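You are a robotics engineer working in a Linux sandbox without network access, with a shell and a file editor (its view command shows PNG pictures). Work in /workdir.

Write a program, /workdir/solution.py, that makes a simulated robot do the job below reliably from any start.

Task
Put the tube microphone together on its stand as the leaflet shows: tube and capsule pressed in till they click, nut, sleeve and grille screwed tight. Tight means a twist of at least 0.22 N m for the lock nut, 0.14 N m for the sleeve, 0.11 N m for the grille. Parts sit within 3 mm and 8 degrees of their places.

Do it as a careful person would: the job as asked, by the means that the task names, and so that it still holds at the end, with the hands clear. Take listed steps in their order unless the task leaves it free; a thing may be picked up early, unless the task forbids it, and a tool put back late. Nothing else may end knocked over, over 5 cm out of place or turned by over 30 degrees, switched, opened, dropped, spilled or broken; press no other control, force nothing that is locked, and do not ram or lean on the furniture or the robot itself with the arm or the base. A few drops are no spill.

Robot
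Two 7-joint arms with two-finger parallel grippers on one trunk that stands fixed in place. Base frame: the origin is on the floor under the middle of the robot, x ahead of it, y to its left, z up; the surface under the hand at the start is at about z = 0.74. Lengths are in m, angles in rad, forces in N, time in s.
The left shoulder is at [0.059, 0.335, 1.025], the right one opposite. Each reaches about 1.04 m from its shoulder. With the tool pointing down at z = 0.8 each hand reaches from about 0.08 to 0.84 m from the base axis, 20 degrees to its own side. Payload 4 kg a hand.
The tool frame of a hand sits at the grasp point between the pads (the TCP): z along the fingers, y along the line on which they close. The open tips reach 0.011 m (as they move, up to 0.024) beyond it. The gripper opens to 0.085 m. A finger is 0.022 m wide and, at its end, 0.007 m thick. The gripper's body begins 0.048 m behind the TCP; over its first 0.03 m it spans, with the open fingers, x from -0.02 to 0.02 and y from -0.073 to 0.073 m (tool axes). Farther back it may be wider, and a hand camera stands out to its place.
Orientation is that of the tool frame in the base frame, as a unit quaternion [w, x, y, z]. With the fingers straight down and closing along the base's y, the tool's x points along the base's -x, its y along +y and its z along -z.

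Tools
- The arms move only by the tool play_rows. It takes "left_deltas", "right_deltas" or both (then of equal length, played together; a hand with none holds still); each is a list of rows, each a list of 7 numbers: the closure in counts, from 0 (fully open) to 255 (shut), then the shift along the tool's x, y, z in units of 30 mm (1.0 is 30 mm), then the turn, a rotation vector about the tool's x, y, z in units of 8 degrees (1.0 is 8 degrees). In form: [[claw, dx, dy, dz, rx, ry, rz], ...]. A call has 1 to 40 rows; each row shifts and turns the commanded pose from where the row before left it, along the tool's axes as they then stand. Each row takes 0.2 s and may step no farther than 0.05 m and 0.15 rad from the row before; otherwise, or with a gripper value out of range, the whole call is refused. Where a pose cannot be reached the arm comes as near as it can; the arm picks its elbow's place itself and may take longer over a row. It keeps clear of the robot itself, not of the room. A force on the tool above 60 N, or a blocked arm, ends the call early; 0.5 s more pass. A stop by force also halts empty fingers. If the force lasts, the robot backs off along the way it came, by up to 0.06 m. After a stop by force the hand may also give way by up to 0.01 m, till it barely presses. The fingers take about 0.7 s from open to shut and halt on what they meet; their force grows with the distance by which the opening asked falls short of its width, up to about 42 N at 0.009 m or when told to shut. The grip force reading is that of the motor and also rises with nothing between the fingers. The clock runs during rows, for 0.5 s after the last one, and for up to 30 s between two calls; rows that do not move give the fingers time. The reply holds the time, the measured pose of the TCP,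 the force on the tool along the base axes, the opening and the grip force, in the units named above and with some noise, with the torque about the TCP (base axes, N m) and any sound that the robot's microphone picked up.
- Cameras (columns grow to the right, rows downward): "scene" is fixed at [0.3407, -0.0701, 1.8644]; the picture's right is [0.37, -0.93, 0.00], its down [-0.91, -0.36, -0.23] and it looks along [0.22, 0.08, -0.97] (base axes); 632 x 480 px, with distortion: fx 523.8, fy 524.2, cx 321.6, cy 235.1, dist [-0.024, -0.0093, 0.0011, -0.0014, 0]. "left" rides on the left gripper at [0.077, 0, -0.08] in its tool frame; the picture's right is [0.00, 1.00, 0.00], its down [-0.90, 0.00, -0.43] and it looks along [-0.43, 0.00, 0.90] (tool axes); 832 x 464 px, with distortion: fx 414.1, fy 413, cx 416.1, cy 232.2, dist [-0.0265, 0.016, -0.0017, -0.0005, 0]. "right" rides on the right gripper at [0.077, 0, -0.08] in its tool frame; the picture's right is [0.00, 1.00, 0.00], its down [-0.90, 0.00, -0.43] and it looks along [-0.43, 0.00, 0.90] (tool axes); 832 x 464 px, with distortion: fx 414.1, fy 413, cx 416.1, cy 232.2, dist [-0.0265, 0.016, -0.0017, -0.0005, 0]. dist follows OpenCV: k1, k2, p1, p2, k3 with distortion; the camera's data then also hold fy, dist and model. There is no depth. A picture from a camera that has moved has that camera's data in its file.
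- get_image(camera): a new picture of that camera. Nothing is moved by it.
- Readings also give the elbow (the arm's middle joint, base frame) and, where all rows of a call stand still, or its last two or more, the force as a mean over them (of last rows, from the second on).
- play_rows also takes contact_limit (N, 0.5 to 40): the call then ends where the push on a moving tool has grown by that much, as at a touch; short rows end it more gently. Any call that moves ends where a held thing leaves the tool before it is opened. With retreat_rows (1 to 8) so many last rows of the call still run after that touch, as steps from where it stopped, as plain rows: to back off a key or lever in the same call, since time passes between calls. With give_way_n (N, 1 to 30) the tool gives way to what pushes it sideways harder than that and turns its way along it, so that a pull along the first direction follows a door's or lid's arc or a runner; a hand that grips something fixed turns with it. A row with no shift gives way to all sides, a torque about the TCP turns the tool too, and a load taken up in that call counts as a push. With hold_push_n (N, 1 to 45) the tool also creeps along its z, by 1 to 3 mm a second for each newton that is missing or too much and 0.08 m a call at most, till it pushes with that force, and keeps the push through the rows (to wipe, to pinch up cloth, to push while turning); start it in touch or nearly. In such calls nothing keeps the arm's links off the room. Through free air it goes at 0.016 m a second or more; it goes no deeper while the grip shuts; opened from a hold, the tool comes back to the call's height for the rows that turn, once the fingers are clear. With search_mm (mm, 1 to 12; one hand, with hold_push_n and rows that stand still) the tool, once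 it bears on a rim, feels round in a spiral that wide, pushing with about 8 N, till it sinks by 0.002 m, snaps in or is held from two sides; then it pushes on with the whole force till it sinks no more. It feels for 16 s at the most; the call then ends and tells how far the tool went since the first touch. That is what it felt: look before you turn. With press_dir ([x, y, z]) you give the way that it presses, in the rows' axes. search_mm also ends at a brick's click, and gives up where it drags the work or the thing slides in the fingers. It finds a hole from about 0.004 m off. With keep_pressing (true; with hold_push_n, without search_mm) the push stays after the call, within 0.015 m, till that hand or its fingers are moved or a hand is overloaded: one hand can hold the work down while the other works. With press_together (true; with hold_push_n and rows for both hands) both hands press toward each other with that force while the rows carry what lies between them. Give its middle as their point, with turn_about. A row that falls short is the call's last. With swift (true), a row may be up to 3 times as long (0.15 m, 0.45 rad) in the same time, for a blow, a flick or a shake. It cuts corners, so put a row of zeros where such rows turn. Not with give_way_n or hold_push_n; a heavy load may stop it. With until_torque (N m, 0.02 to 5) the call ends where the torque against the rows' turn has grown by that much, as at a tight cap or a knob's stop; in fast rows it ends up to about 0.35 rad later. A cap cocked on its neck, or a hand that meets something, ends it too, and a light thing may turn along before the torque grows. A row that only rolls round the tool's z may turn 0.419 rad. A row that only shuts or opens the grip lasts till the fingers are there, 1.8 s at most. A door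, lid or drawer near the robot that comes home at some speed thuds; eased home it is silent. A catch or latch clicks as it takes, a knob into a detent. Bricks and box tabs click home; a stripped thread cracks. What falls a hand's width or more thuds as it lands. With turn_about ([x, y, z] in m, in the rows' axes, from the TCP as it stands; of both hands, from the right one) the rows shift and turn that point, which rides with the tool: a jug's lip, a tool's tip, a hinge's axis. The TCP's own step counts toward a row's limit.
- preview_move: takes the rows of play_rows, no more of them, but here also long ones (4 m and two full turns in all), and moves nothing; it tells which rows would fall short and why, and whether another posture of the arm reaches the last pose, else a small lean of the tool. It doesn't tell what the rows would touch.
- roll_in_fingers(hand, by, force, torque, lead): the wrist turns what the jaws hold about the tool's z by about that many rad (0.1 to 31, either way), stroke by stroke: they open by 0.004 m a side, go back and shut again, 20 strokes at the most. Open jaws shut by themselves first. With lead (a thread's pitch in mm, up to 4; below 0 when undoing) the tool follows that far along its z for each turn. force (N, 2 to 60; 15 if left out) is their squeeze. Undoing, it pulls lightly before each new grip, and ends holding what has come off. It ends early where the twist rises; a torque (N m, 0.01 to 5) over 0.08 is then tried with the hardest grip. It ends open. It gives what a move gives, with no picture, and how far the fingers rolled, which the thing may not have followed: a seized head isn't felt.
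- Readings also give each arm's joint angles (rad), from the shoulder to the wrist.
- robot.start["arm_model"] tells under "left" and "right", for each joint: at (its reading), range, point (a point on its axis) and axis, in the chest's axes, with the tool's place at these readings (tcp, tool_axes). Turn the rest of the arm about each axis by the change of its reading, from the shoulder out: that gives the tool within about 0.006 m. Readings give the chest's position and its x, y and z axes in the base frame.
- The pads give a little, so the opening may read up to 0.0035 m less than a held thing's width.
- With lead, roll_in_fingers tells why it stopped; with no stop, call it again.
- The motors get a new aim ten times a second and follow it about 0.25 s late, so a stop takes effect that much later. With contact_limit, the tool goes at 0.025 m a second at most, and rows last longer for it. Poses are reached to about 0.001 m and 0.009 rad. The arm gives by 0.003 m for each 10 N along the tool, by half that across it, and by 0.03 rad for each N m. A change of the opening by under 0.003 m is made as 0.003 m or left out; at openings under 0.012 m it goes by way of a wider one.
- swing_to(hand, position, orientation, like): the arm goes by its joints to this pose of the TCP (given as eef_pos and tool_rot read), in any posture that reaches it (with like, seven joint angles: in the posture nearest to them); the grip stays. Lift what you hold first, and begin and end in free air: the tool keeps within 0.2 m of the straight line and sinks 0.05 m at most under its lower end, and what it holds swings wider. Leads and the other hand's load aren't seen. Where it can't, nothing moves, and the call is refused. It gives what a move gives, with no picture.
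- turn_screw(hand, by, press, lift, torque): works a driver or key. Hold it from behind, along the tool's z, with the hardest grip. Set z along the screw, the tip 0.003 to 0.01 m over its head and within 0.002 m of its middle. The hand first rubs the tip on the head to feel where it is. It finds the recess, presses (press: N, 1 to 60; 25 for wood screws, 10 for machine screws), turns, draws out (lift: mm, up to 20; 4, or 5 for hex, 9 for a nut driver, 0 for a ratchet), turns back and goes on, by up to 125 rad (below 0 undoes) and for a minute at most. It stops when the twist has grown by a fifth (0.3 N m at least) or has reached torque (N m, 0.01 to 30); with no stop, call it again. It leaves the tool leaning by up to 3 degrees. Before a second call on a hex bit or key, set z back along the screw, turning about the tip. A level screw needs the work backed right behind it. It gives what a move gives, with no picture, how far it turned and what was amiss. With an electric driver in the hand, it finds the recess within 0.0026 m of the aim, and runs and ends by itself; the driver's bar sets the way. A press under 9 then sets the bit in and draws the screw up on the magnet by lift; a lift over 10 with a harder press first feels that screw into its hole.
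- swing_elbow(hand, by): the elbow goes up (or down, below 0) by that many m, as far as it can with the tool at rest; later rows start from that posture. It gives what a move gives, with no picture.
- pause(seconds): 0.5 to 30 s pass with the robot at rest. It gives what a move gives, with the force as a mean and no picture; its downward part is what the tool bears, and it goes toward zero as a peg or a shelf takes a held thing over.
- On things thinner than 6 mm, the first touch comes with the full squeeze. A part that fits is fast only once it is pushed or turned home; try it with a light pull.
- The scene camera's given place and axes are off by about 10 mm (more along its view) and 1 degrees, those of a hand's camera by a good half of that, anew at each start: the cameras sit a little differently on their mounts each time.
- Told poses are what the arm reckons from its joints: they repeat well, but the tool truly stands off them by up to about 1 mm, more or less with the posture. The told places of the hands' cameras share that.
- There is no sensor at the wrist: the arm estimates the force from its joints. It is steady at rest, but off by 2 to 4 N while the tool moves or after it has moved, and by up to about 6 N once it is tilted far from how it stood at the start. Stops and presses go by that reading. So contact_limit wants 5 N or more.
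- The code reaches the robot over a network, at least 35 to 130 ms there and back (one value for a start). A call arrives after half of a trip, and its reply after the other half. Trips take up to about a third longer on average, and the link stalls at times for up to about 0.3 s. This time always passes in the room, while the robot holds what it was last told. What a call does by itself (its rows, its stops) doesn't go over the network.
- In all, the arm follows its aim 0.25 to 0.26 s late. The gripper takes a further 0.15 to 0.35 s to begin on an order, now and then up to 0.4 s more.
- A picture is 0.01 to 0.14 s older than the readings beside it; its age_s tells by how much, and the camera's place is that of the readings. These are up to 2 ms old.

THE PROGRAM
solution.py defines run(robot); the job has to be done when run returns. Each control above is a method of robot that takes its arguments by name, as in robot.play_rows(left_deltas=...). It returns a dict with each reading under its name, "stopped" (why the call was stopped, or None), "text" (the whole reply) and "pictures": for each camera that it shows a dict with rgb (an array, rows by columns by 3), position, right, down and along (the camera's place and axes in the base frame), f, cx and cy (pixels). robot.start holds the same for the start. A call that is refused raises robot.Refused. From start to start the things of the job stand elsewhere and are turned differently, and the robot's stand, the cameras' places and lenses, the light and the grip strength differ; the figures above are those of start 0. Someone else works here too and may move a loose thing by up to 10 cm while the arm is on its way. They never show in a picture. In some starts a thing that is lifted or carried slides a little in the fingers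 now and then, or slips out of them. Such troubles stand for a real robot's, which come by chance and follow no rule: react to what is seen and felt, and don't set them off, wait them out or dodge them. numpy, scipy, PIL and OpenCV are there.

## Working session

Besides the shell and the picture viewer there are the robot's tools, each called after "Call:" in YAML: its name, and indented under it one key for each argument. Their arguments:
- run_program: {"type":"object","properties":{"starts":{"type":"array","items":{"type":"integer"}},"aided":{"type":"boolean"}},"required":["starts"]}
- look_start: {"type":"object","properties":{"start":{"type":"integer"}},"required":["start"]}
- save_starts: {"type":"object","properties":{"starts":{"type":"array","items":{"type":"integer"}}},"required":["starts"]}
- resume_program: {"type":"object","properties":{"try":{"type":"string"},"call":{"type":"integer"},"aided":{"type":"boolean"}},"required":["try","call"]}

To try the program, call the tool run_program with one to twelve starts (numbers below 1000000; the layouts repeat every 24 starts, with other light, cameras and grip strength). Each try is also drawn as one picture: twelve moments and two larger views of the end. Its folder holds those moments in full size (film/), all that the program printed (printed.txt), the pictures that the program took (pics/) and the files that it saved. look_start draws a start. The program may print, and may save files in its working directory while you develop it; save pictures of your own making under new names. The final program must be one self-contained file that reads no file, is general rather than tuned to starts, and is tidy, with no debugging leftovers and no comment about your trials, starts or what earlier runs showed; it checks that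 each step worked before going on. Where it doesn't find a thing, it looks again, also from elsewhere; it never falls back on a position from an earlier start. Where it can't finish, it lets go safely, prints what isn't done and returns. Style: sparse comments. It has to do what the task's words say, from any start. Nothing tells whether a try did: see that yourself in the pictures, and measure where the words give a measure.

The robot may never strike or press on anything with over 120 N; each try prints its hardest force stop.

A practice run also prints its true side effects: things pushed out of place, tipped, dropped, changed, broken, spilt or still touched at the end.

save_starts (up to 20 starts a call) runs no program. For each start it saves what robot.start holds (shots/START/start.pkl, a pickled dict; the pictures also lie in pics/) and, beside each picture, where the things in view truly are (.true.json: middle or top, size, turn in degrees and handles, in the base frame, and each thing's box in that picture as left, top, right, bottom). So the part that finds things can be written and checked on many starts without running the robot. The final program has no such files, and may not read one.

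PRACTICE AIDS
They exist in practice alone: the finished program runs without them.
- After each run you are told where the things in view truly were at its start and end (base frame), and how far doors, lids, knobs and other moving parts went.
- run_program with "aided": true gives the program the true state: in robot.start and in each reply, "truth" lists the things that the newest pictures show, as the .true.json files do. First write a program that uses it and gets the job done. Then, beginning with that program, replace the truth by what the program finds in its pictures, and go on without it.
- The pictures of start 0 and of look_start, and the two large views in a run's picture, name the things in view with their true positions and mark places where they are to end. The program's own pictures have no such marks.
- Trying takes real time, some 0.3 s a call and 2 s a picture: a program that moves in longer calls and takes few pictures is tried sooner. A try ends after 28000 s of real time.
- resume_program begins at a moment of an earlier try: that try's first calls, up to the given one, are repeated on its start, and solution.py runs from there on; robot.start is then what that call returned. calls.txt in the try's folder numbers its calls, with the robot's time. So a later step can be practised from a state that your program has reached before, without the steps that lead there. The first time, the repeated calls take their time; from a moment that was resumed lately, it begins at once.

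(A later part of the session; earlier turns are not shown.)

```bash
cd /workdir && cat src/40_arm.py
```

```text
# ---------------------------------------------------------------- arms

OPEN = 0.085
CAMERA = frame((0.077, 0, -0.08), turn(Y * -25.5 * DEG) @ turn(Z * 90 * DEG))
DOWN = turn(Y * np.pi)
ROOM = (Solids.one(frame((0, 0, 0.6)), (0.14, 0.38, 0.34))            # the trunk
        + Solids.one(frame((1.4, 0, 1)), (0.32, 2, 1))                 # the wall
        + Solids.one(frame((0.7, -1.1, 0.45)), (0.6, 0.5, 0.5)))       # the shelf beside the table


def rotations(axis, angle):
    k = np.cross(np.eye(3), axis)
    angle = np.asarray(angle)[..., None, None]
    return np.eye(3) + np.sin(angle) * k + (1 - np.cos(angle)) * (k @ k)


def times(matrix, vector):
    return (matrix @ np.asarray(vector)[..., None])[..., 0]


def dot(a, b):
    return (a * b).sum(-1)


def wrapped(angle):
    return (angle + np.pi) % (2 * np.pi) - np.pi


def angle_about(axis, a, b):
    return np.arctan2(dot(np.cross(a, b), axis), dot(a, b) - dot(a, axis) * dot(b, axis))


def angle_giving(m, axis, u, value, sign):
    """The turn of u about the axis after which its dot product with m has the value."""
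    fixed = dot(m, axis) * dot(u, axis)
    a, b = dot(m, u) - fixed, dot(m, np.cross(axis, u))
    ratio = (value - fixed) / np.hypot(a, b)
    return wrapped(np.arctan2(b, a) + sign * np.arccos(np.where(np.abs(ratio) <= 1, ratio, np.nan)))


class Chain:
    """Kinematics of one arm."""
    SWIVELS = np.repeat(np.linspace(-2.1, 2.1, 15), 2)
    FLIPS = np.tile([1, -1], 15)

    def __init__(self, start, side):
        model = start["arm_model"][side]
        moved = frame(start["chest position"], turn(turn_of(np.array(start["chest axes"]).T)))
        self.points, self.axes, self.limits = np.zeros((7, 3)), np.zeros((7, 3)), np.array(model["range"])
        for j, (point, axis, angle) in enumerate(zip(model["point"], unit(model["axis"]), model["at"])):
            self.points[j], self.axes[j] = apply(moved, point), moved[:3, :3] @ axis
            moved = moved @ frame(point) @ spin(axis, -angle) @ frame(-np.array(point))
        self.tool = moved @ frame(model["tcp"], turn(turn_of(np.array(model["tool_axes"]).T)))
        self.shoulder = self.points[0] + self.axes[0] * dot(self.points[1] - self.points[0], self.axes[0])
        self.wrist = apply(inv(self.tool), self.points[5])

    def forward(self, q):
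        """Tool poses and joint places for postures."""
        axes, shift, joints = np.eye(3), np.zeros(q.shape[:-1] + (3,)), []
        for j in range(7):
            joints.append(times(axes, self.points[j]) + shift)
            axes = axes @ rotations(self.axes[j], q[..., j])
            shift = joints[-1] - times(axes, self.points[j])
        tool = np.zeros(q.shape[:-1] + (4, 4))
        tool[..., :3, :3], tool[..., :3, 3] = axes @ self.tool[:3, :3], times(axes, self.tool[:3, 3]) + shift
        tool[..., 3, 3] = 1
        return tool, np.stack(joints, -2)

    def inverse(self, tools):
        """For each tool pose one posture for each elbow swivel and wrist flip; nan where there is none."""
        p, a = self.points, self.axes
        aim = (times(tools[..., :3, :3], self.wrist) + tools[..., :3, 3] - self.shoulder)[..., None, :]
        swivel = rotations(a[2], self.SWIVELS)
        fore, upper = p[5] - p[3], p[3] - p[2] - times(swivel.swapaxes(1, 2), self.shoulder - p[2])
        q4 = angle_giving(upper, a[3], fore, (dot(aim, aim) - dot(fore, fore) - dot(upper, upper)) / 2, 1)
        elbow = swivel @ rotations(a[3], q4)
        reach = times(elbow, fore) + times(swivel, upper)
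        q2 = angle_giving(Z, a[1], reach, aim[..., 2], np.sign(a[1, 1]))
        q1 = angle_about(a[0], times(rotations(a[1], q2), reach), aim)
        arm = rotations(a[0], q1) @ rotations(a[1], q2) @ elbow
        rest = arm.swapaxes(-1, -2) @ (tools[..., None, :3, :3] @ self.tool[:3, :3].T)
        last = times(rest, a[6])
        q6 = angle_giving(a[4], a[5], a[6], dot(last, a[4]), self.FLIPS)
        q5 = angle_about(a[4], times(rotations(a[5], q6), a[6]), last)
        roll = (rotations(a[4], q5) @ rotations(a[5], q6)).swapaxes(-1, -2) @ rest
        q7 = angle_about(a[6], a[5], times(roll, a[5]))
        return np.stack(np.broadcast_arrays(q1, q2, self.SWIVELS, q4, q5, q6, q7), -1)

    def bent(self, q, places):
        """Postures near the given ones that bring the TCP to the places."""
        for _ in range(6):
            tools = self.forward(q[:, None] + np.vstack([np.zeros(7), 1e-4 * np.eye(7)]))[0][..., :3, 3]
            slope = (tools[:, 1:] - tools[:, :1]) / 1e-4
            pull = np.linalg.solve(slope.swapaxes(1, 2) @ slope + 1e-3 * np.eye(3), (places - tools[:, 0])[..., None])
            q = np.clip(q + np.clip((slope @ pull)[..., 0], -0.4, 0.4), *(self.limits + [0.15, -0.15]).T)
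        return q

    def strain(self, q):
        """How awkward postures are: near a limit, stretched out or with the wrist in line."""
        room = np.minimum(q - self.limits[:, 0], self.limits[:, 1] - q)
        cost = (np.maximum(0.5 - room, 0) ** 2).sum(-1) * 8 + 0.15 * q[..., 2] ** 2
        cost += 3 * np.maximum(0.8 - q[..., 3], 0) + 2 * np.maximum(0.3 - np.abs(q[..., 5]), 0)
        return np.where(room.min(-1) > 0.13, cost, np.inf)


def gripper_balls(width):
    """Balls (x, y, z, radius) that cover the gripper with its camera; the first 24 are the pads."""
    half, tip = width / MM / 2, fingertip(width) / MM
    balls = [(x, side * (half + 3.5), tip - z, 3.5) for side in (1, -1) for x in (-7.5, 0, 7.5) for z in (3.5, 11, 20, 32)]
    for side in (1, -1):
        balls += [(0, side * (half + 8), tip - z, 8.5) for z in (22, 32)]
        balls += [(x, side * (half + 13), tip - 47, 12) for x in (-5, 5)]
        balls += [(0, side * (half + 22), tip - 58, 16), (0, side * (half / 2 + 32), -68, 22), (0, side * 26, -68, 23)]
        balls += [(62, side * 22, -160, 40)]
    balls += [(0, 0, -70, 24), (0, 0, -104, 44), (0, 0, -135, 46), (85, 0, -92, 32), (70, 0, -125, 32)]
    balls += [(0, 0, z, 54) for z in (-175, -220, -265, -310)]
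    return np.array(balls) * MM


def spread_over(tools, balls):
    return np.einsum("...ij,nj->...ni", tools[..., :3, :3], balls[:, :3]) + tools[..., None, :3, 3]


def link(a, b, radius):
    along = unit(b - a)
    across = unit(np.cross(along, np.eye(3)[np.abs(along).argmin()]))
    pose = frame((a + b) / 2, np.array([across, np.cross(along, across), along]).T)
    return Solids.one(pose, (radius, radius, norm(b - a) / 2 + radius * 0.8), True)


def between(a, b, step):
    return np.linspace(a, b, int(np.abs(b - a).max() / step) + 2)


class Hand:
    """One arm with its gripper and camera. Poses are in the frame in which its pictures are told."""

    def __init__(self, robot, side):
        self.robot, self.side, self.reading = robot, side, robot.start
        self.chain = Chain(robot.start, side)
        self.mount, self.table, self.offsets = np.eye(4), None, []
        self.asked, self.sounds = OPEN, ""
        self.cargo, self.grasp, self.held, self.load = None, None, None, np.zeros((0, 4))
        self.note_offset(robot.start["pictures"][side])
        self.other, self.aim, self.doubt = None, self.told(), 1

    def note_offset(self, picture):
        self.offsets.append(picture["position"] - apply(self.told(), CAMERA[:3, 3]))

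    def read(self, name):
        return np.array(self.reading[f"{self.side}_{name}"])

    def told(self):
        return frame(self.read("eef_pos"), Rotation.from_quat(np.roll(self.read("tool_rot"), -1)).as_matrix())

    @property
    def pose(self):
        return shifted(self.told(), np.mean(self.offsets, 0))

    @property
    def posture(self):
        return self.read("joint angles")

    @property
    def width(self):
        return float(np.clip(self.read("gripper_width"), 0, OPEN))

    def call(self, control, **arguments):
        self.reading = self.other.reading = getattr(self.robot, control)(**arguments)
        self.sounds += f" {self.reading.get('heard') or ''}"
        return self.reading

    def take(self, name, grasp, pose):
        """Notes that the fingers have shut on a part with this pose; they bring it to their middle."""
        self.cargo, self.grasp, self.held = name, grasp, inv(self.pose) @ pose
        self.held[1, 3] -= apply(self.held, PARTS[name].middle)[1]
        points = np.vstack([SHAPES[name].edges, SHAPES[name].skin])[:, :3]
        points = points[np.unique(np.round(points / 0.02), axis=0, return_index=True)[1]]
        self.load = np.c_[apply(self.held, points), np.full(len(points), 4 * MM)]

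    def holds(self, width):
        return self.read("gripper_force") > 4 and abs(self.width + MM - width) < 4.5 * MM

    def let_go(self, opening):
        self.cargo, self.load = None, np.zeros((0, 4))
        self.grip(opening)

    def solids(self):
        joints, pose, half = self.chain.forward(self.posture)[1], self.pose, self.width / 2
        tip = fingertip(self.width)
        hand = Solids.one(frame((0, 0, -0.063)), (0.02, half / 2 + 0.052, 0.015))
        hand += Solids.one(frame((0.065, 0, -0.15)), (0.04, 0.05, 0.045))
        for side in (1, -1):
            hand += Solids.one(frame((0, side * (half + 0.0035), tip - 0.0188)), (0.011, 0.0035, 0.0188))
            hand += Solids.one(frame((0, side * (half + 0.008), tip - 0.027)), (0.008, 0.007, 0.014))
            hand += Solids.one(frame((0, side * (half + 0.018), tip - 0.052)), (0.016, 0.019, 0.014))
        arm = link(joints[1], joints[3], 0.06) + link(joints[3], joints[5], 0.05)
        return hand.at(pose) + arm + link(joints[5], apply(pose, (0, 0, -0.115)), 0.046)

    def camera_solid(self):
        return Solids.one(self.pose @ frame((0.085, 0, -0.092)), (0.025, 0.025, 0.025))

    # ------------------------------------------------------------ planning

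    def arm_gap(self, joints, solids):
        """Least distance of upper arm and forearm from the solids and the table."""
        shares = np.linspace(0, 1, 6)[:, None]
        elbow = joints[..., None, 3, :]
        points = np.concatenate([elbow + (joints[..., None, 1, :] - elbow) * shares[:4],
                                 elbow + (joints[..., None, 5, :] - elbow) * shares], -2)
        return np.minimum(solids.distance(points), points[..., 2] - TABLE - 0.01).min(-1) - 0.06

    def gap(self, q, solids):
        """Least distance of arm, gripper and load from the solids and from what may lie on the table."""
        tools, joints = self.chain.forward(q)
        balls = np.vstack([gripper_balls(self.width)[::-1][:30], gripper_balls(self.width)[:24:4], self.load])
        points = spread_over(tools, balls)
        hand = np.minimum(solids.distance(points), points[..., 2] - TABLE - 0.005) - balls[:, 3]
        return np.minimum(hand.min(-1), self.arm_gap(joints, solids))

    def rate(self, paths, solids):
        """Cost of each straight path of tool poses, and the best posture in which to start it."""
        q = self.chain.inverse(paths)
        cost = self.chain.strain(q).max(1)
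        jump = np.nan_to_num(np.abs(np.diff(q, axis=1)).max((1, 3), initial=0), nan=9)
        cost += np.where(jump < 1.0, jump, np.inf) + 0.06 * np.nan_to_num(np.abs(q[:, 0] - self.posture)).sum(-1)
        order = np.argsort(cost, axis=1)[:, :5]
        cost = np.take_along_axis(cost, order, 1)
        q = np.take_along_axis(q, order[:, None, :, None], 2).swapaxes(1, 2)
        live = np.isfinite(cost)
        gap = self.arm_gap(self.chain.forward(q[live][:, [0, -1]])[1], solids).min(1)
        cost[live] += np.where(gap > 0.015, 25 * np.maximum(0.06 - gap, 0), np.inf)
        best = cost.argmin(1)
        return cost[np.arange(len(cost)), best], q[np.arange(len(cost)), best, 0]

    def route(self, goal, solids):
        """Postures from here to the goal between which the joints can go straight."""
        ends = np.array([self.posture, goal])
        near_ends = self.gap(ends, solids) - 0.003

        def free(a, b):
            q = between(a, b, 0.04)
            away = np.abs(q[:, None] - ends).max(2)
            return (self.gap(q, solids) > np.minimum((near_ends + 0.04 * away).min(1), 0.025)).all()

        def shortened(path):
            short, at = [], 0
            while at < len(path) - 1:
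                at = next(j for j in range(len(path) - 1, at, -1) if j == at + 1 or free(path[at], path[j]))
                short.append(path[at])
            return short

        if free(*ends):
            return [goal]
        shares = np.array([0.06, 0.28, 0.5, 0.72, 0.94])[:, None]
        a, b = self.chain.forward(ends)[0][:, :3, 3]
        for lift, back in sorted(itertools.product((0, 0.025, 0.05, 0.08, 0.12, 0.18), (0, 0.06, 0.12)), key=sum):
            places = a + (b - a) * shares + Z * lift - X * back * np.sin(np.pi * shares)
            path = [ends[0], *self.chain.bent(ends[0] + (ends[1] - ends[0]) * shares, places), goal]
            if all(map(free, path, path[1:])):
                return shortened(path)
        chance = np.random.default_rng(0)
        trees = [[[ends[0]]], [[ends[1]]]]
        for k in range(1500):
            own, far = trees[k % 2], trees[1 - k % 2]
            wish = ends[0] + (ends[1] - ends[0]) * chance.uniform(-0.1, 1.1, 7) + chance.normal(0, 0.3 + k / 1500, 7)
            wish = np.clip(wish - np.eye(7)[1] * chance.uniform(0, 0.4), *(self.chain.limits + [0.2, -0.2]).T)
            branch = min(own, key=lambda path: norm(path[-1] - wish))
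            wish = branch[-1] + (wish - branch[-1]) * min(1, chance.uniform(0.3, 2) / norm(wish - branch[-1]))
            if not free(branch[-1], wish):
                continue
            own.append(branch + [wish])
            meeting = min(far, key=lambda path: norm(path[-1] - wish))
            if free(wish, meeting[-1]):
                return shortened((own[-1] + meeting[::-1])[::-1 if k % 2 else 1])
        raise Trouble(f"no free way for the {self.side} arm")

    # ------------------------------------------------------------ moving

    def swing(self, tools, postures):
        """To the last of the poses by the joints; where that is refused, halfway and on, or through all of them."""
        pose, half = tools[-1], len(tools) // 2
        place = pose[:3, 3] - np.mean(self.offsets, 0)
        try:
            reply = self.call("swing_to", hand=self.side, position=place.tolist(), like=postures[-1].tolist(),
                              orientation=np.roll(Rotation.from_matrix(pose[:3, :3]).as_quat(), 1).tolist())
        except self.robot.Refused:
            if half < 4:
                return self.move(pose)
            self.swing(tools[:half + 1], postures[:half + 1])
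            return self.swing(tools[half:], postures[half:])
        self.aim, self.doubt = frame(place, pose[:3, :3]), 0
        if reply["stopped"]:
            self.lose_aim()
            raise Trouble(f"the {self.side} arm was stopped: {reply['stopped']}")

    def travel(self, pose, posture, solids):
        """Goes by the joints, in legs that each keep the tool near a straight line."""
        corners = [self.posture] + self.route(posture, solids)
        for a, b in zip(corners, corners[1:]):
            q = between(a, b, 0.05)
            tools = self.chain.forward(q)[0]
            if b is corners[-1]:
                tools[-1] = pose
            at = 0
            while at < len(q) - 1:
                to = next(j for j in range(len(q) - 1, at, -1) if self.near_line(tools[at:j + 1, :3, 3]))
                self.swing(tools[at:to + 1], q[at:to + 1])
                at = to

    @staticmethod
    def near_line(points):
        stray = norm(points - np.linspace(points[0], points[-1], len(points))).max()
        return stray < 0.15 and points[:, 2].min() > points[[0, -1], 2].min() - 0.03

    def lose_aim(self):
        self.aim, self.doubt = self.told(), 0.5

    def play(self, steps, widths=None, **options):
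        """Plays steps (shift and turn, in the tool's axes) and keeps track of the pose that is commanded."""
        widths = np.clip(widths or [self.asked] * len(steps), 0, OPEN)
        rows = np.c_[np.round(255 * (1 - widths / OPEN)), np.array(steps) / np.repeat([0.03, 8 * DEG], 3)]
        reply = self.call("play_rows", **{f"{self.side}_deltas": (rows.round(6) + 0).tolist()}, **options)
        self.asked = widths[-1]
        for step in steps:
            self.aim = self.aim @ nudge(step)
        astray = apart(self.aim, self.told())[0] > 3 * MM
        if reply["stopped"] or "search_mm" in options or astray and self.doubt > 0.4:
            self.lose_aim()
        elif np.any(steps) and not astray:
            self.aim = part_way(self.aim, self.told(), self.doubt)
            self.doubt /= 1 + self.doubt
        return reply

    def steps_to(self, goal, step):
        here = shifted(self.aim, np.mean(self.offsets, 0))
        way, twist = goal[:3, 3] - here[:3, 3], turn_of(here[:3, :3].T @ goal[:3, :3])
        count = int(np.clip(np.ceil(max(norm(way) / step, norm(twist) / 0.1)), 1, 38))
        return [np.r_[way @ here[:3, :3] @ turn(twist * k / count), twist] / count for k in range(count)]

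    def slide(self, goal, step=0.02, **options):
        """Straight to a pose; tells why it was stopped, if it was."""
        return self.play(self.steps_to(goal, step), **options)["stopped"]

    def move(self, goal, step=0.02, within=3 * MM):
        """Straight to a pose through free air."""
        stopped, aim = self.slide(goal, step, contact_limit=10), goal
        for _ in range(4):
            if stopped or apart(self.pose, goal)[0] < within:
                break
            aim = shifted(aim, 0.4 * np.clip(goal[:3, 3] - self.pose[:3, 3], -2 * MM, 2 * MM))
            stopped = self.slide(aim, contact_limit=10)
        off, askew = apart(self.pose, goal)
        if stopped or off > max(within, 3 * MM) or askew > 0.05:
            raise Trouble(f"the {self.side} hand did not get to its place: {stopped or 'out of reach'}")

    def grip(self, width):
        if abs(np.clip(width, 0, OPEN) - self.asked) > 0.3 * MM or width > self.width + 3 * MM:
            self.play([np.zeros(6)], [width])

    def picture(self):
        picture = self.robot.get_image(camera=self.side)["pictures"][self.side]
        self.note_offset(picture)
        return View(picture, self.mount, self.solids() + self.other.solids() + self.other.camera_solid(), self.table)
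```

```bash
cd /workdir && cat src/50_plan.py
```

```text
# ---------------------------------------------------------------- the bench and what the hands can do on it

class Part:
    """How a part is gripped and where it belongs on the base (mm).

    lows: how high over its foot the pads may begin; bite: how far the tips pass its axis;
    sinks: how far it goes into or over the part below; proud: how high it may still stand once it is in.
    """

    def __init__(self, radius, length, lows, bite, x, seat, sinks, proud):
        self.radius, self.length, self.lows, self.bite = radius * MM, length * MM, np.array(lows) * MM, bite * MM
        self.seat, self.sinks, self.proud = frame((x * MM, 0, seat * MM)), sinks * MM, proud * MM
        self.middle, self.squat = Z * self.length / 2, length <= 2 * radius
        self.lying = frame(Z * self.radius) @ spin(Y, -90 * DEG) @ frame(-self.middle)
        self.flipped = frame(Z * self.length) @ spin(X, np.pi)

    def tool(self, lean, low, bite):
        """The tool's pose in the part's frame; at no lean it points down the part's axis."""
        height = low + bite * abs(np.cos(lean)) + 11 * MM * abs(np.sin(lean))
        return frame(Z * height) @ spin(Y, lean) @ frame(axes=DOWN) @ frame(Z * (bite - fingertip(2 * self.radius)))


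PARTS = {
    "ring": Part(14, 10, [2], 8, 0, 26, 8, 4),
    "mount": Part(26.5, 25, [12.5], 8, 0, 36, 20, 3.5),
    "nut": Part(14, 18, [3], 9, POST, 48, 8, 10),
    "body": Part(23, 46, [24], 10, 0, 40, 21, 4),
    "tube": Part(10.5, 57, [22, 14, 28], 9, 0, 79.5, 7, 4),
    "sleeve": Part(23, 86, [38, 50, 22], 16, 0, 78, 57, 5.8),
    "capsule": Part(12, 29, [9.5], 9, 0, 158, 6, 3.7),
    "grille": Part(23, 58, [8, 17], 16, 0, 156, 31, 5.8),
    "filter": Part(6, 212, [80, 66], 12, SOCKET, 17, 22, 8),
}
KEYED = {"mount": (0,), "filter": (0, np.pi)}
BEARERS = {"body": "mount", "tube": "body", "sleeve": "body", "capsule": "sleeve", "grille": "sleeve"}
STAND_OFF, RISE = 0.08, 0.04


class Bench:
    """Where the things are: loose ones in the room's frame, fitted ones on the base."""

    def __init__(self):
        self.poses, self.fitted, self.missing = {}, {}, set(SHAPES)

    def shape(self, name):
        if name != "base":
            return SHAPES[name]
        rig = Shape().join(SHAPES["base"], np.eye(4))
        for part, seat in self.fitted.items():
            rig.join(SHAPES[part], seat)
        return rig

    def pose(self, name):
        return self.poses["base"] @ self.fitted[name] if name in self.fitted else self.poses[name]

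    def seat(self, name):
        aside = self.fitted[BEARERS[name]][:3, 3] * (1, 1, 0) if BEARERS.get(name) in self.fitted else 0
        return self.poses["base"] @ shifted(PARTS[name].seat, aside)

    def names(self, without):
        return [name for name in [*self.poses, *self.fitted] if name not in without]

    def hulls(self, *without):
        return sum((SHAPES[name].hull.at(self.pose(name)) for name in self.names(without)), Solids())

    def screens(self, *without):
        without = {*without, *self.missing}
        without |= set(self.fitted) if "base" in without else set()
        return sum((SHAPES[name].solids.at(self.pose(name)) for name in self.names(without)), Solids())

    def free_spots(self, name, near):
        """A few roomy places on the table within easy reach."""
        points = table_points(0.03, TABLE)
        points = points[(np.abs(points[:, :2] - (0.5, 0.07)) < (0.15, 0.4)).all(1)]
        room = self.hulls(name).distance(points + 0.02 * Z) - PARTS[name].length / 2
        worth, spots = np.minimum(room, 0.08) - 0.06 * norm(points - near), []
        for _ in range(3):
            spots.append(points[worth.argmax()])
            worth[norm(points - spots[-1]) < 0.1] = -1
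        return spots


def stands(pose):
    return abs(pose[2, 2]) > 0.95


def level(pose):
    """The same pose turned about its axis so that, if it lies, its x axis points up."""
    if stands(pose):
        return pose
    side = unit(np.cross(pose[:3, 2], Z))
    return frame(pose[:3, 3], np.array([np.cross(side, pose[:3, 2]), side, pose[:3, 2]]).T)


def backed(tools, by):
    return tools @ frame(-Z * by)


def raised(tools, by):
    return frame(Z * by) @ tools


def spins(angles):
    return np.array([spin(Z, angle) for angle in angles])


def clearance(paths, width, solids, floor=TABLE):
    """For each path of tool poses, the least gap of the gripper to the solids; negative if it meets the floor."""
    balls = gripper_balls(width)
    points = spread_over(paths, balls)
    gap, live = np.full(len(paths), -1.0), (points[..., 2] - balls[:, 3]).min((1, 2)) > floor
    if live.any():
        margins = np.where(np.arange(len(balls)) < 24, 0, 2 * MM)
        gap[live] = (solids.distance(points[live]) - balls[:, 3] - margins).min((1, 2))
    return gap


def crowding(gap):
    return np.where(gap > 0.5 * MM, 3 * np.maximum(1 - gap / (10 * MM), 0) ** 2, np.inf)


class Grasp:
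    """A way to hold a part: the tool's pose in its frame, the width between the pads and how it is liked."""

    def __init__(self, tool, width, cost, key):
        self.tool, self.width, self.cost, self.key = tool, width, cost, key


class Move:
    """A tool pose with the opening and the posture in which to go for it."""

    def __init__(self, cost, tool, opening, posture):
        self.cost, self.tool, self.opening, self.posture = cost, tool, opening, posture


class Plan:
    def __init__(self, cost=np.inf, hand=None, grasp=None, pick=None, place=None):
        self.cost, self.hand, self.grasp, self.pick, self.place = cost, hand, grasp, pick, place


def cheapest(options):
    return min(options, key=lambda option: option.cost, default=Plan())


def side_grasps(name, pose):
    """Grasps on the round wall of a part as it rests."""
    part, grasps = PARTS[name], []
    flipped = stands(pose) and pose[2, 2] < 0
    if flipped:
        leans = (45, 60)
    elif stands(pose):
        leans = (75, 85, 60) if name == "filter" else (0, 10, 20, 35, 50, 70)
    else:
        leans = (45, 60, 30, 90, 120, 135) if name in ("ring", "nut", "body") else (75, 90, 60, 45, 105, 120, 135)
    for lean, k, shallow in itertools.product({*leans, *(-a for a in leans)}, range(len(part.lows)), (0, 1)):
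        sin, cos = abs(np.sin(lean * DEG)), abs(np.cos(lean * DEG))
        bite = 5.5 * MM if shallow else part.bite
        if (flipped or not stands(pose)) and not (name == "filter" and shallow):
            bite = min(bite, (part.radius - 2 * MM - 11 * MM * cos) / sin)
        if bite > 3 * MM and not (shallow and bite < 5 * MM):
            tool = part.tool(lean * DEG, part.lows[k], bite)
            cost = 0.8 * abs(abs(lean) - leans[0]) * DEG + 0.4 * k + 0.8 * shallow
            grasps.append(Grasp(part.flipped @ tool if flipped else tool, 2 * part.radius, cost, (lean, k)))
    return sorted(grasps, key=lambda grasp: grasp.cost)


def end_grasps(name, pose):
    """Grasps on both ends of a lying part, for one that lies too close beside something."""
    part = PARTS[name]
    if stands(pose) or part.length > OPEN - 0.015:
        return []
    across = frame(part.middle) @ spin(Y, 90 * DEG)
    return [Grasp(across @ frame((0, aside * MM, 0), DOWN) @ spin(Z, side * 90 * DEG) @ frame(Z * (bite - fingertip(part.length))),
                  part.length, 1.5 + abs(aside) / 8 + k, ("ends", side))
            for k, bite in enumerate((min(part.radius - 3 * MM, 9 * MM), 4 * MM))
            for aside, side in itertools.product((0, 3.5, -3.5, 7, -7), (1, -1))]


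def rated(hand, paths, cost, solids):
    """Adds the arm's cost to that of the paths; also gives the postures to start them in."""
    postures, live = np.zeros((len(paths), 7)), np.isfinite(cost)
    cost = cost.copy()
    if live.any():
        arm, postures[live] = hand.rate(paths[live], solids)
        cost[live] += arm
    return cost, postures


def rate_reaches(tools, local, name, width, others, gaps):
    """Rates tool poses as places to shut or open the fingers on a part, coming or going along the tool's z."""
    sweeps, own = (np.stack([backed(poses, by) for by in (0, 0.012, 0.03, 0.055, STAND_OFF)], 1) for poses in (tools, local))
    shut = crowding(clearance(np.stack([raised(tools, by) for by in (0, 0.025, 0.05)], 1), width, others) + 2 * MM)
    live = np.isfinite(shut)
    openings = np.minimum(width + np.array(gaps) * MM, OPEN)
    costs = np.full((len(gaps), len(tools)), np.inf)
    for k, opening in enumerate(openings if live.any() else ()):
        gap = np.minimum(clearance(sweeps[live], opening, others),
                         clearance(own[live], opening, SHAPES[name].hull, -np.inf) + 3 * MM)
        costs[k, live] = crowding(gap) + 0.5 * (1 - gaps[k] / max(gaps)) ** 2
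    return np.maximum(costs.min(0), shut), openings[costs.argmin(0)]


def rate_picks(hand, bench, name, grasp, turns):
    """A Move for each turn about the part's axis from which it may be picked up."""
    pose, others = level(bench.poses[name]), bench.hulls(name) + ROOM
    local = spins(turns) @ grasp.tool
    tools = pose @ local
    cost, openings = rate_reaches(tools, local, name, grasp.width, others, (24, 14, 8))
    cost += 0 if stands(pose) else 2.5 * np.abs(dot(tools[:, :3, 2], pose[:3, 1]))
    paths = np.stack([backed(tools, STAND_OFF), backed(tools, STAND_OFF / 2), tools, raised(tools, 0.05)], 1)
    cost, postures = rated(hand, paths, cost, others)
    return [Move(*row) for row in zip(cost, tools, openings, postures)]


def rate_places(hand, bench, name, grasp, targets, turns, rise):
    """A Move for each target and each turn about the part's axis with which it may be lowered there."""
    others = bench.hulls(name) + ROOM
    local = np.tile(spins(turns) @ grasp.tool, (len(targets), 1, 1))
    tools = np.repeat(targets, len(turns), 0) @ local
    cost, openings = rate_reaches(tools, local, name, grasp.width, others, (14, 8))
    paths = np.stack([raised(tools, rise), raised(tools, rise / 2), tools, backed(tools, 0.05)], 1)
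    live = np.isfinite(cost)
    cost[live] += crowding(clearance(paths[live, :2], grasp.width, others) + 4 * MM)
    cost, postures = rated(hand, paths, cost, others)
    return [Move(*row) for row in zip(cost, tools, openings, postures)]


ROUND = np.arange(24) * 15 * DEG


def plan_transfer(hands, bench, name, shunned):
    """The best way to bring a part from where it rests to its seat."""
    best, turns = Plan(), np.arange(144) * 2.5 * DEG if name == "filter" else ROUND
    for grasp, hand in itertools.product(side_grasps(name, bench.poses[name]), hands):
        cost = grasp.cost + 1.5 * shunned.count((hand.side, grasp.key))
        if cost + 0.7 > best.cost:
            continue
        picks = rate_picks(hand, bench, name, grasp, turns)
        if cost + cheapest(picks).cost >= best.cost:
            continue
        places = rate_places(hand, bench, name, grasp, [bench.seat(name)], turns, PARTS[name].sinks + RISE)
        if name in KEYED:
            pairs = [(pick, places[(k + round(angle / turns[1])) % len(turns)])
                     for k, pick in enumerate(picks) for angle in KEYED[name]]
        else:
            pairs = [(cheapest(picks), cheapest(places))]
        best = cheapest([best] + [Plan(cost + a.cost + b.cost, hand, grasp, a, b) for a, b in pairs])
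    return best


def rate_lays(hand, bench, name, grasp, near):
    """The best Move that stands or lays a held part on a free spot of the table."""
    part, moves = PARTS[name], []
    for rest, usual, possible in ((np.eye(4), part.squat, part.radius > 0.013), (part.lying, not part.squat, name != "mount")):
        targets = [frame(spot) @ turned @ rest for spot in bench.free_spots(name, near) for turned in spins(ROUND[::3])]
        for move in rate_places(hand, bench, name, grasp, np.array(targets), (0, np.pi), 0.05) if possible else ():
            move.cost += not usual
            moves.append(move)
    return cheapest(moves)


def plan_shift(hands, bench, name, shunned):
    """The best way to take a part out of an awkward place and put it down where it is easy to grip."""
    pose, best = bench.poses[name], Plan()
    turns = ROUND if stands(pose) else np.r_[-6:7, 18:31] * 7.5 * DEG
    grasps = [] if stands(pose) and name == "filter" else side_grasps(name, pose) + end_grasps(name, pose)
    plans = [Plan(0.3 * grasp.cost + 1.5 * shunned.count((hand.side, grasp.key)), hand, grasp,
                  cheapest(rate_picks(hand, bench, name, grasp, turns))) for grasp in grasps for hand in hands]
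    for plan in sorted(plans, key=lambda plan: plan.cost + plan.pick.cost):
        if plan.cost + plan.pick.cost + 0.5 >= best.cost:
            break
        plan.cost += plan.pick.cost + rate_lays(plan.hand, bench, name, plan.grasp, pose[:3, 3]).cost
        best = cheapest([best, plan])
    return best


def plan_push(hands, bench, name):
    """How to push on the top of a seated part with the shut fingers."""
    top, others, plans = raised(bench.seat(name), PARTS[name].length), bench.hulls(name) + ROOM, []
    for lean, hand in itertools.product((0, 12, -12, 25, -25), hands):
        local = spins(ROUND) @ spin(Y, lean * DEG) @ backed(frame(axes=DOWN), fingertip(0))
        paths = np.stack([raised(top @ local, by) for by in (0.05, 0.025, 0)], 1)
        cost, postures = rated(hand, paths, crowding(clearance(paths, 0, others)), others)
        k = cost.argmin()
        plans.append(Plan(cost[k] + 0.04 * abs(lean), hand, None, Move(cost[k], paths[k, -1], 0, postures[k])))
    return cheapest(plans)


def plan_strokes(hands, bench, name, low, bite):
    """How to turn a part on its seat clockwise: the plan's pick is where a stroke begins, its place how far it goes."""
    part, others, step = PARTS[name], bench.hulls(name) + ROOM, 10 * DEG
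    best = Plan()
    for lean, hand in itertools.product((0, 8, -8, 16, -16, 25, -25, 35, -35, 50, -50), hands):
        if 0.8 + 0.03 * abs(lean) > best.cost:
            break
        local = spins(-np.arange(36) * step) @ part.tool(lean * DEG, low, bite)
        tools = bench.seat(name) @ local
        crowd, _ = rate_reaches(tools, local, name, 2 * part.radius, others, (12,))
        q = hand.chain.inverse(np.stack([tools, raised(tools, 0.01), backed(tools, 0.05)], 1))
        cost = hand.chain.strain(q).max(1) + crowd[:, None]
        q, live = q[:, 0], np.isfinite(cost)
        cost[live] += np.where(hand.arm_gap(hand.chain.forward(q[live])[1], others) > 0.03, 0, np.inf)
        smooth = np.nan_to_num(np.abs(np.roll(q, -1, 0) - q), nan=9).max(2) < 0.45
        worst = cost
        for count in range(1, 29 if lean == 0 else 15):
            worst = np.maximum(np.where(np.roll(smooth, 1 - count, 0), worst, np.inf), np.roll(cost, -count, 0))
            k, branch = np.unravel_index(worst.argmin(), worst.shape)
            total = worst[k, branch] + 3 / (count * step) + 0.03 * abs(lean)
            if total < best.cost:
                start = Move(total, tools[k], 2 * part.radius + 0.012, q[k, branch])
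                best = Plan(total, hand, Grasp(local[k], 2 * part.radius, 0, lean), start, count * step)
    return best


def rate_looks(hand, bench, point, distance, tilts, without):
    """Moves that point the hand's camera at a point."""
    tools = []
    for tilt, way in [(t * DEG, w) for t in tilts for w in (ROUND[::2] if t else [0])]:
        tipped = turn(np.array([np.cos(way), np.sin(way), 0]) * tilt)
        tools += [frame(point, tipped @ turn(Z * roll) @ DOWN) @ frame(-Z * distance) @ inv(CAMERA) for roll in ROUND[::2]]
    tools, solids = np.array(tools), bench.hulls() + ROOM
    cost = crowding(clearance(tools[:, None], OPEN, solids, TABLE + 0.055) / 3 - 5 * MM)
    screens = bench.screens(*without)
    around = point + 0.015 * np.array([X, Y, -X, -Y, Z])
    cost += [2 * screens.hide(around, (tool @ CAMERA)[:3, 3]).mean() if np.isfinite(c) else 0 for tool, c in zip(tools, cost)]
    cost, postures = rated(hand, tools[:, None], cost, solids)
    return [Move(c, tool, OPEN, q) for c, tool, q in zip(cost, tools, postures) if np.isfinite(c)]
```

```bash
cd /workdir && cat src/55_scout.py
```

```text
# ---------------------------------------------------------------- getting about and keeping track of things

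LOOKS = {"base": (BLACK, 0.06), "holder": (WOOD, 0.035), "filter": (BLACK, 0.035), "leaflet": (PALE, 0.06),
         "sleeve": (TEAL, 0.023), "ring": (RED, 0.012), "mount": (BLACK, 0.03), "body": (BRASS, 0.018),
         "grille": (GREY, 0.022), "capsule": (BRASS, 0.012), "tube": (GREY, 0.012), "nut": (PALE, 0.012)}
STATIONS = {"left": [(0.42, 0.42), (0.64, 0.42), (0.62, 0.14)], "right": [(0.40, 0.08), (0.42, -0.22), (0.64, -0.2)]}
SURVEY_TURNS = (0, 80 * DEG, -80 * DEG)
FAR_EDGE = Solids.one(frame((1.2, 0, TABLE)), (0.255, 1, 0.2))
UNEXPLORED = Solids.one(frame((0.7, 0.1, 0.85)), (0.4, 0.7, 0.11))


def rests(name, upset):
    """Poses in which a thing may rest on the table, each with whether its turn counts."""
    if name not in PARTS:
        return [(np.eye(4), True)]
    part = PARTS[name]
    upright, flipped, lying = (np.eye(4), name in KEYED), (part.flipped, name in KEYED), (part.lying, True)
    usual = [upright if part.squat else lying]
    unusual = {"ring": [], "filter": [], "tube": [], "mount": [flipped], "capsule": [flipped], "grille": [upright]}
    return usual + unusual.get(name, [flipped, lying if part.squat else upright]) if upset else usual


class Scout:
    """Moves the arms about the bench and finds out where the things are."""

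    def __init__(self, robot):
        self.bench, self.parked, self.unexplored = Bench(), set(), UNEXPLORED
        self.hands = [Hand(robot, side) for side in HANDS]
        self.hands[0].other, self.hands[1].other = self.hands[::-1]

    def obstacles(self, hand):
        return self.bench.hulls() + self.unexplored + ROOM + hand.other.solids() + hand.other.camera_solid()

    def park(self, hand):
        if hand.side not in self.parked:
            place = (0.27, 0.52 if hand.side == "left" else -0.52, 1.1)
            tools = np.array([frame(place, turn(Z * angle) @ DOWN) for angle in ROUND[::3]])
            cost, postures = hand.rate(tools[:, None], ROOM)
            hand.travel(tools[cost.argmin()], postures[cost.argmin()], self.obstacles(hand))
            self.parked.add(hand.side)

    def go(self, hand, tool, posture):
        self.park(hand.other)
        self.parked.discard(hand.side)
        hand.travel(tool, posture, self.obstacles(hand))

    def nearest_hand(self, point):
        return min(self.hands, key=lambda hand: norm(hand.chain.shoulder - point) + 0.25 * (hand.side in self.parked))

    # ------------------------------------------------------------ taking pictures

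    def glance(self, hand, doubt=False):
        """A picture; it also tells how the part in the fingers sits now."""
        view = hand.picture()
        if hand.cargo:
            hand.held = self.fit_held(hand, view, doubt)
            view.blockers += SHAPES[hand.cargo].solids.at(view.tool @ hand.held)
        return view

    def fit_held(self, hand, view, doubt):
        """The held part's pose in the tool frame: it may have slid between the pads, and perhaps tipped."""
        name, screens = hand.cargo, self.bench.screens()
        pivot = view.tool @ frame(Z * (fingertip(hand.width) - PARTS[name].bite / 2))
        shifts, twist = grid(8 * MM, 0.8 * MM, view.tool[:3, [0, 2]].T), 0.02 if name in KEYED else 0.004
        fits = []
        for tips, loose in (([0], 0.02 if name == "filter" else 0.002), ([-20, -16, -12, -8, -4, 4, 8, 12, 16, 20], 0.03)):
            poses = [pivot @ spin(Y, tip * DEG) @ inv(pivot) @ view.tool @ hand.held for tip in tips]
            pose = seek(SHAPES[name], poses, [view], shifts, screens, most=400)[0]
            fits.append(refine(SHAPES[name], pose, [view], (0.002, 2e-4, 0.002, twist, loose, twist), pivot, screens))
        (plain, support), (tipped, better) = fits
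        clearly = apart(plain, tipped)[1] > 4 * DEG and better > 1.25 * support + 0.01
        return inv(view.tool) @ (tipped if clearly or doubt and better > 1.1 * support else plain)

    def views_of(self, hand, point, distance, tilts, without=()):
        """A view of a point for each of the tilts, from as different sides as may be."""
        moves, views = rate_looks(hand, self.bench, point, distance, (0, 15, 30, 45), without), []
        for tilt in tilts if moves else ():
            def cost(move):
                along = (move.tool @ CAMERA)[:3, 2]
                alike = [2 * dot(along, view.pose[:3, 2]) - 1.5 * apart(move.tool, view.tool)[1] for view in views]
                return move.cost + 4 * abs(np.arccos(-along[2] * 0.9999) - tilt * DEG) + max(alike, default=0)
            move = min(moves, key=cost)
            self.go(hand, move.tool, move.posture)
            views.append(self.glance(hand))
        return views

    def survey(self, hand, yaw):
        views = []
        for x, y in STATIONS[hand.side]:
            tool = frame((x, y, TABLE + 0.3), turn(Z * yaw) @ DOWN)
            cost, postures = hand.rate(tool[None, None], self.bench.hulls() + ROOM)
            if np.isfinite(cost[0]):
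                self.go(hand, tool, postures[0])
                views.append(self.glance(hand))
        return views

    # ------------------------------------------------------------ finding things

    def explore(self):
        """Finds the base, learns from it how the cameras sit, and finds everything else."""
        views = {hand: [] for hand in self.hands}
        for yaw in SURVEY_TURNS:
            for hand in self.hands:
                views[hand] += self.survey(hand, yaw)
            if "base" in self.bench.missing:
                self.first_sight(views)
            if "base" not in self.bench.missing:
                self.review(sum(views.values(), []), yaw != 0)
            if not self.bench.missing:
                break
        if "base" in self.bench.missing:
            raise Trouble("the stand base was not found")
        self.unexplored = Solids()
        for hand in self.hands[::-1]:
            self.calibrate(hand)

    def first_sight(self, views):
        for hand, own in views.items():
            hand.table = np.median([view.table_colour() for view in own], 0)
            for view in own:
                view.table = hand.table
        colour, patch = LOOKS["base"]
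        for place in blobs(colour, patch, 0.012, sum(views.values(), []), Solids(), 3):
            fits = {hand: calibrate(own, frame((*place[:2], TABLE))) for hand, own in views.items()}
            _, base, support = max(fits.values(), key=lambda fit: fit[2])
            if support > 0.2:
                self.bench.poses["base"] = base
                self.bench.missing.discard("base")
                for hand, own in views.items():
                    hand.mount = fits[hand][0]
                    for view in own:
                        view.mount = hand.mount
                return

    def calibrate(self, hand):
        for _ in range(3):
            middle = apply(self.bench.poses["base"], (DISC * MM, 0, 0.02))
            views = self.views_of(hand, middle, 0.23, (15, 15, 40), ("base",))
            if not views:
                return
            mount, base, support = calibrate(views, self.bench.poses["base"])
            if support > 0.2:
                hand.mount, self.bench.poses["base"] = mount, base
                return
            self.find("base", middle)

    def review(self, views, upset=True):
        """Notes which things the views show to be gone, and looks in them for all that are missing."""
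        bench = self.bench
        bench.missing |= {name for name, pose in bench.poses.items()
                          if name != "base" and absent(SHAPES[name], pose, views, bench.screens(name))}
        for name in LOOKS:
            if name in bench.missing:
                sighting = self.hunt(name, views, upset)
                if sighting.credible:
                    bench.poses[name] = sighting.pose
                    bench.missing.discard(name)

    def hunt(self, name, views, upset):
        shape, screens = self.bench.shape(name), self.bench.screens(name)
        if name == "filter" and "holder" in self.bench.poses:
            sighting = settle(shape, raised(self.bench.poses["holder"], 0.004), views, screens, 0, 2 * MM, 0.01)
            if sighting.credible:
                return sighting
        hulls = self.bench.hulls(name, *self.bench.missing, *self.bench.fitted) + FAR_EDGE if name in PARTS else Solids()
        return hunt(shape, rests(name, upset), views, screens, hulls, *LOOKS[name])

    def find(self, name, near):
        """Looks for a thing that is not where it was: first about there, then everywhere."""
        self.bench.missing.add(name)
        near = np.r_[near[:2], TABLE]
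        self.review(self.views_of(self.nearest_hand(near), near, 0.36, (15, 15)) or self.survey(self.hands[0], 0))
        for yaw in SURVEY_TURNS:
            if name in self.bench.missing:
                self.review(sum((self.survey(hand, yaw) for hand in self.hands), []))
        if name in self.bench.missing:
            raise Trouble(f"the {name} was not found")

    def spot(self, name, view, reach, anywhere=False):
        """Fits a loose thing about where it is thought to be; tells whether it is there."""
        shape, pose, screens = self.bench.shape(name), self.bench.poses[name], self.bench.screens(name)
        perched = name in PARTS and stands(pose) and pose[2, 2] > 0 and pose[2, 3] > TABLE + 0.01
        swing = 7 * DEG if name not in PARTS or name in KEYED or not stands(pose) else 0
        slack = (0.04, 0.002) if perched else (0.02 if name == "filter" else 1e-4, 5e-4)
        sightings = [settle(shape, pose, [view], screens, swing, reach, *slack)]
        if anywhere and not stands(pose):
            turned = turned_about(sightings[0].pose, apply(sightings[0].pose, PARTS[name].middle), [np.pi])[0]
            sightings.append(settle(shape, turned, [view], screens, swing, reach))
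        if anywhere and not perched and name != "filter":
            sightings.append(self.hunt(name, [view], False))
            sightings[-1].support *= 0.85
        sighting = best_of(sightings)
        if sighting.credible:
            self.bench.poses[name] = sighting.pose
        return sighting.credible

    def sight_base(self, views, name):
        """Fits the base, and the part on which another is to sit; tells whether the newest view shows the base there."""
        bench = self.bench
        shape, screens, pose = bench.shape("base"), bench.screens("base"), bench.poses["base"]
        if len(views) == 1:
            pose = settle(shape, pose, views, screens, 2 * DEG, 6 * MM).pose
        pose = refine(shape, pose, views, (1e-3, 1e-3, 3e-4, 1e-4, 1e-4, 0.005), None, screens)[0]
        if refine(shape, pose, views[-1:], np.zeros(6), None, screens, (2,))[1] < (0.12 if len(views) == 1 else 0.07):
            return False
        bench.poses["base"], below = pose, BEARERS.get(name)
        if below:
            spread = (3e-4, 3e-4, 1e-5, 1e-5, 1e-5, 0.005)
            bench.fitted[below] = inv(pose) @ refine(SHAPES[below], bench.pose(below), views, spread, None, bench.screens(below))[0]
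        return True

    def sight_seated(self, name, views, askew):
        """Fits a part on or over its seat."""
        part, shape, screens = PARTS[name], SHAPES[name], self.bench.screens(name)
        seat = self.bench.seat(name)
        poses, shifts = [seat], np.arange(-3 * MM, min(part.sinks, 0.03) + 6 * MM, 0.7 * MM)[:, None] * Z
        if askew:
            poses += [seat @ spin(np.array([np.cos(way), np.sin(way), 0]), tip * DEG) for way in ROUND[::3] for tip in (8, 16)]
            shifts = (shifts[::2, None] + grid(6 * MM, 1.5 * MM)).reshape(-1, 3)
        pose = seek(shape, poses, views, shifts, screens, most=300)[0]
        spread = (1e-3, 1e-3, 3e-3, 0.03, 0.03, 0.03) if askew else (4e-4, 4e-4, 3e-3, 0.005, 0.005, 0.02)
        pose, support = refine(shape, pose, views, spread, None, screens)
        return Sighting(pose, support, colour_match(shape, pose, views, screens)[0])
```

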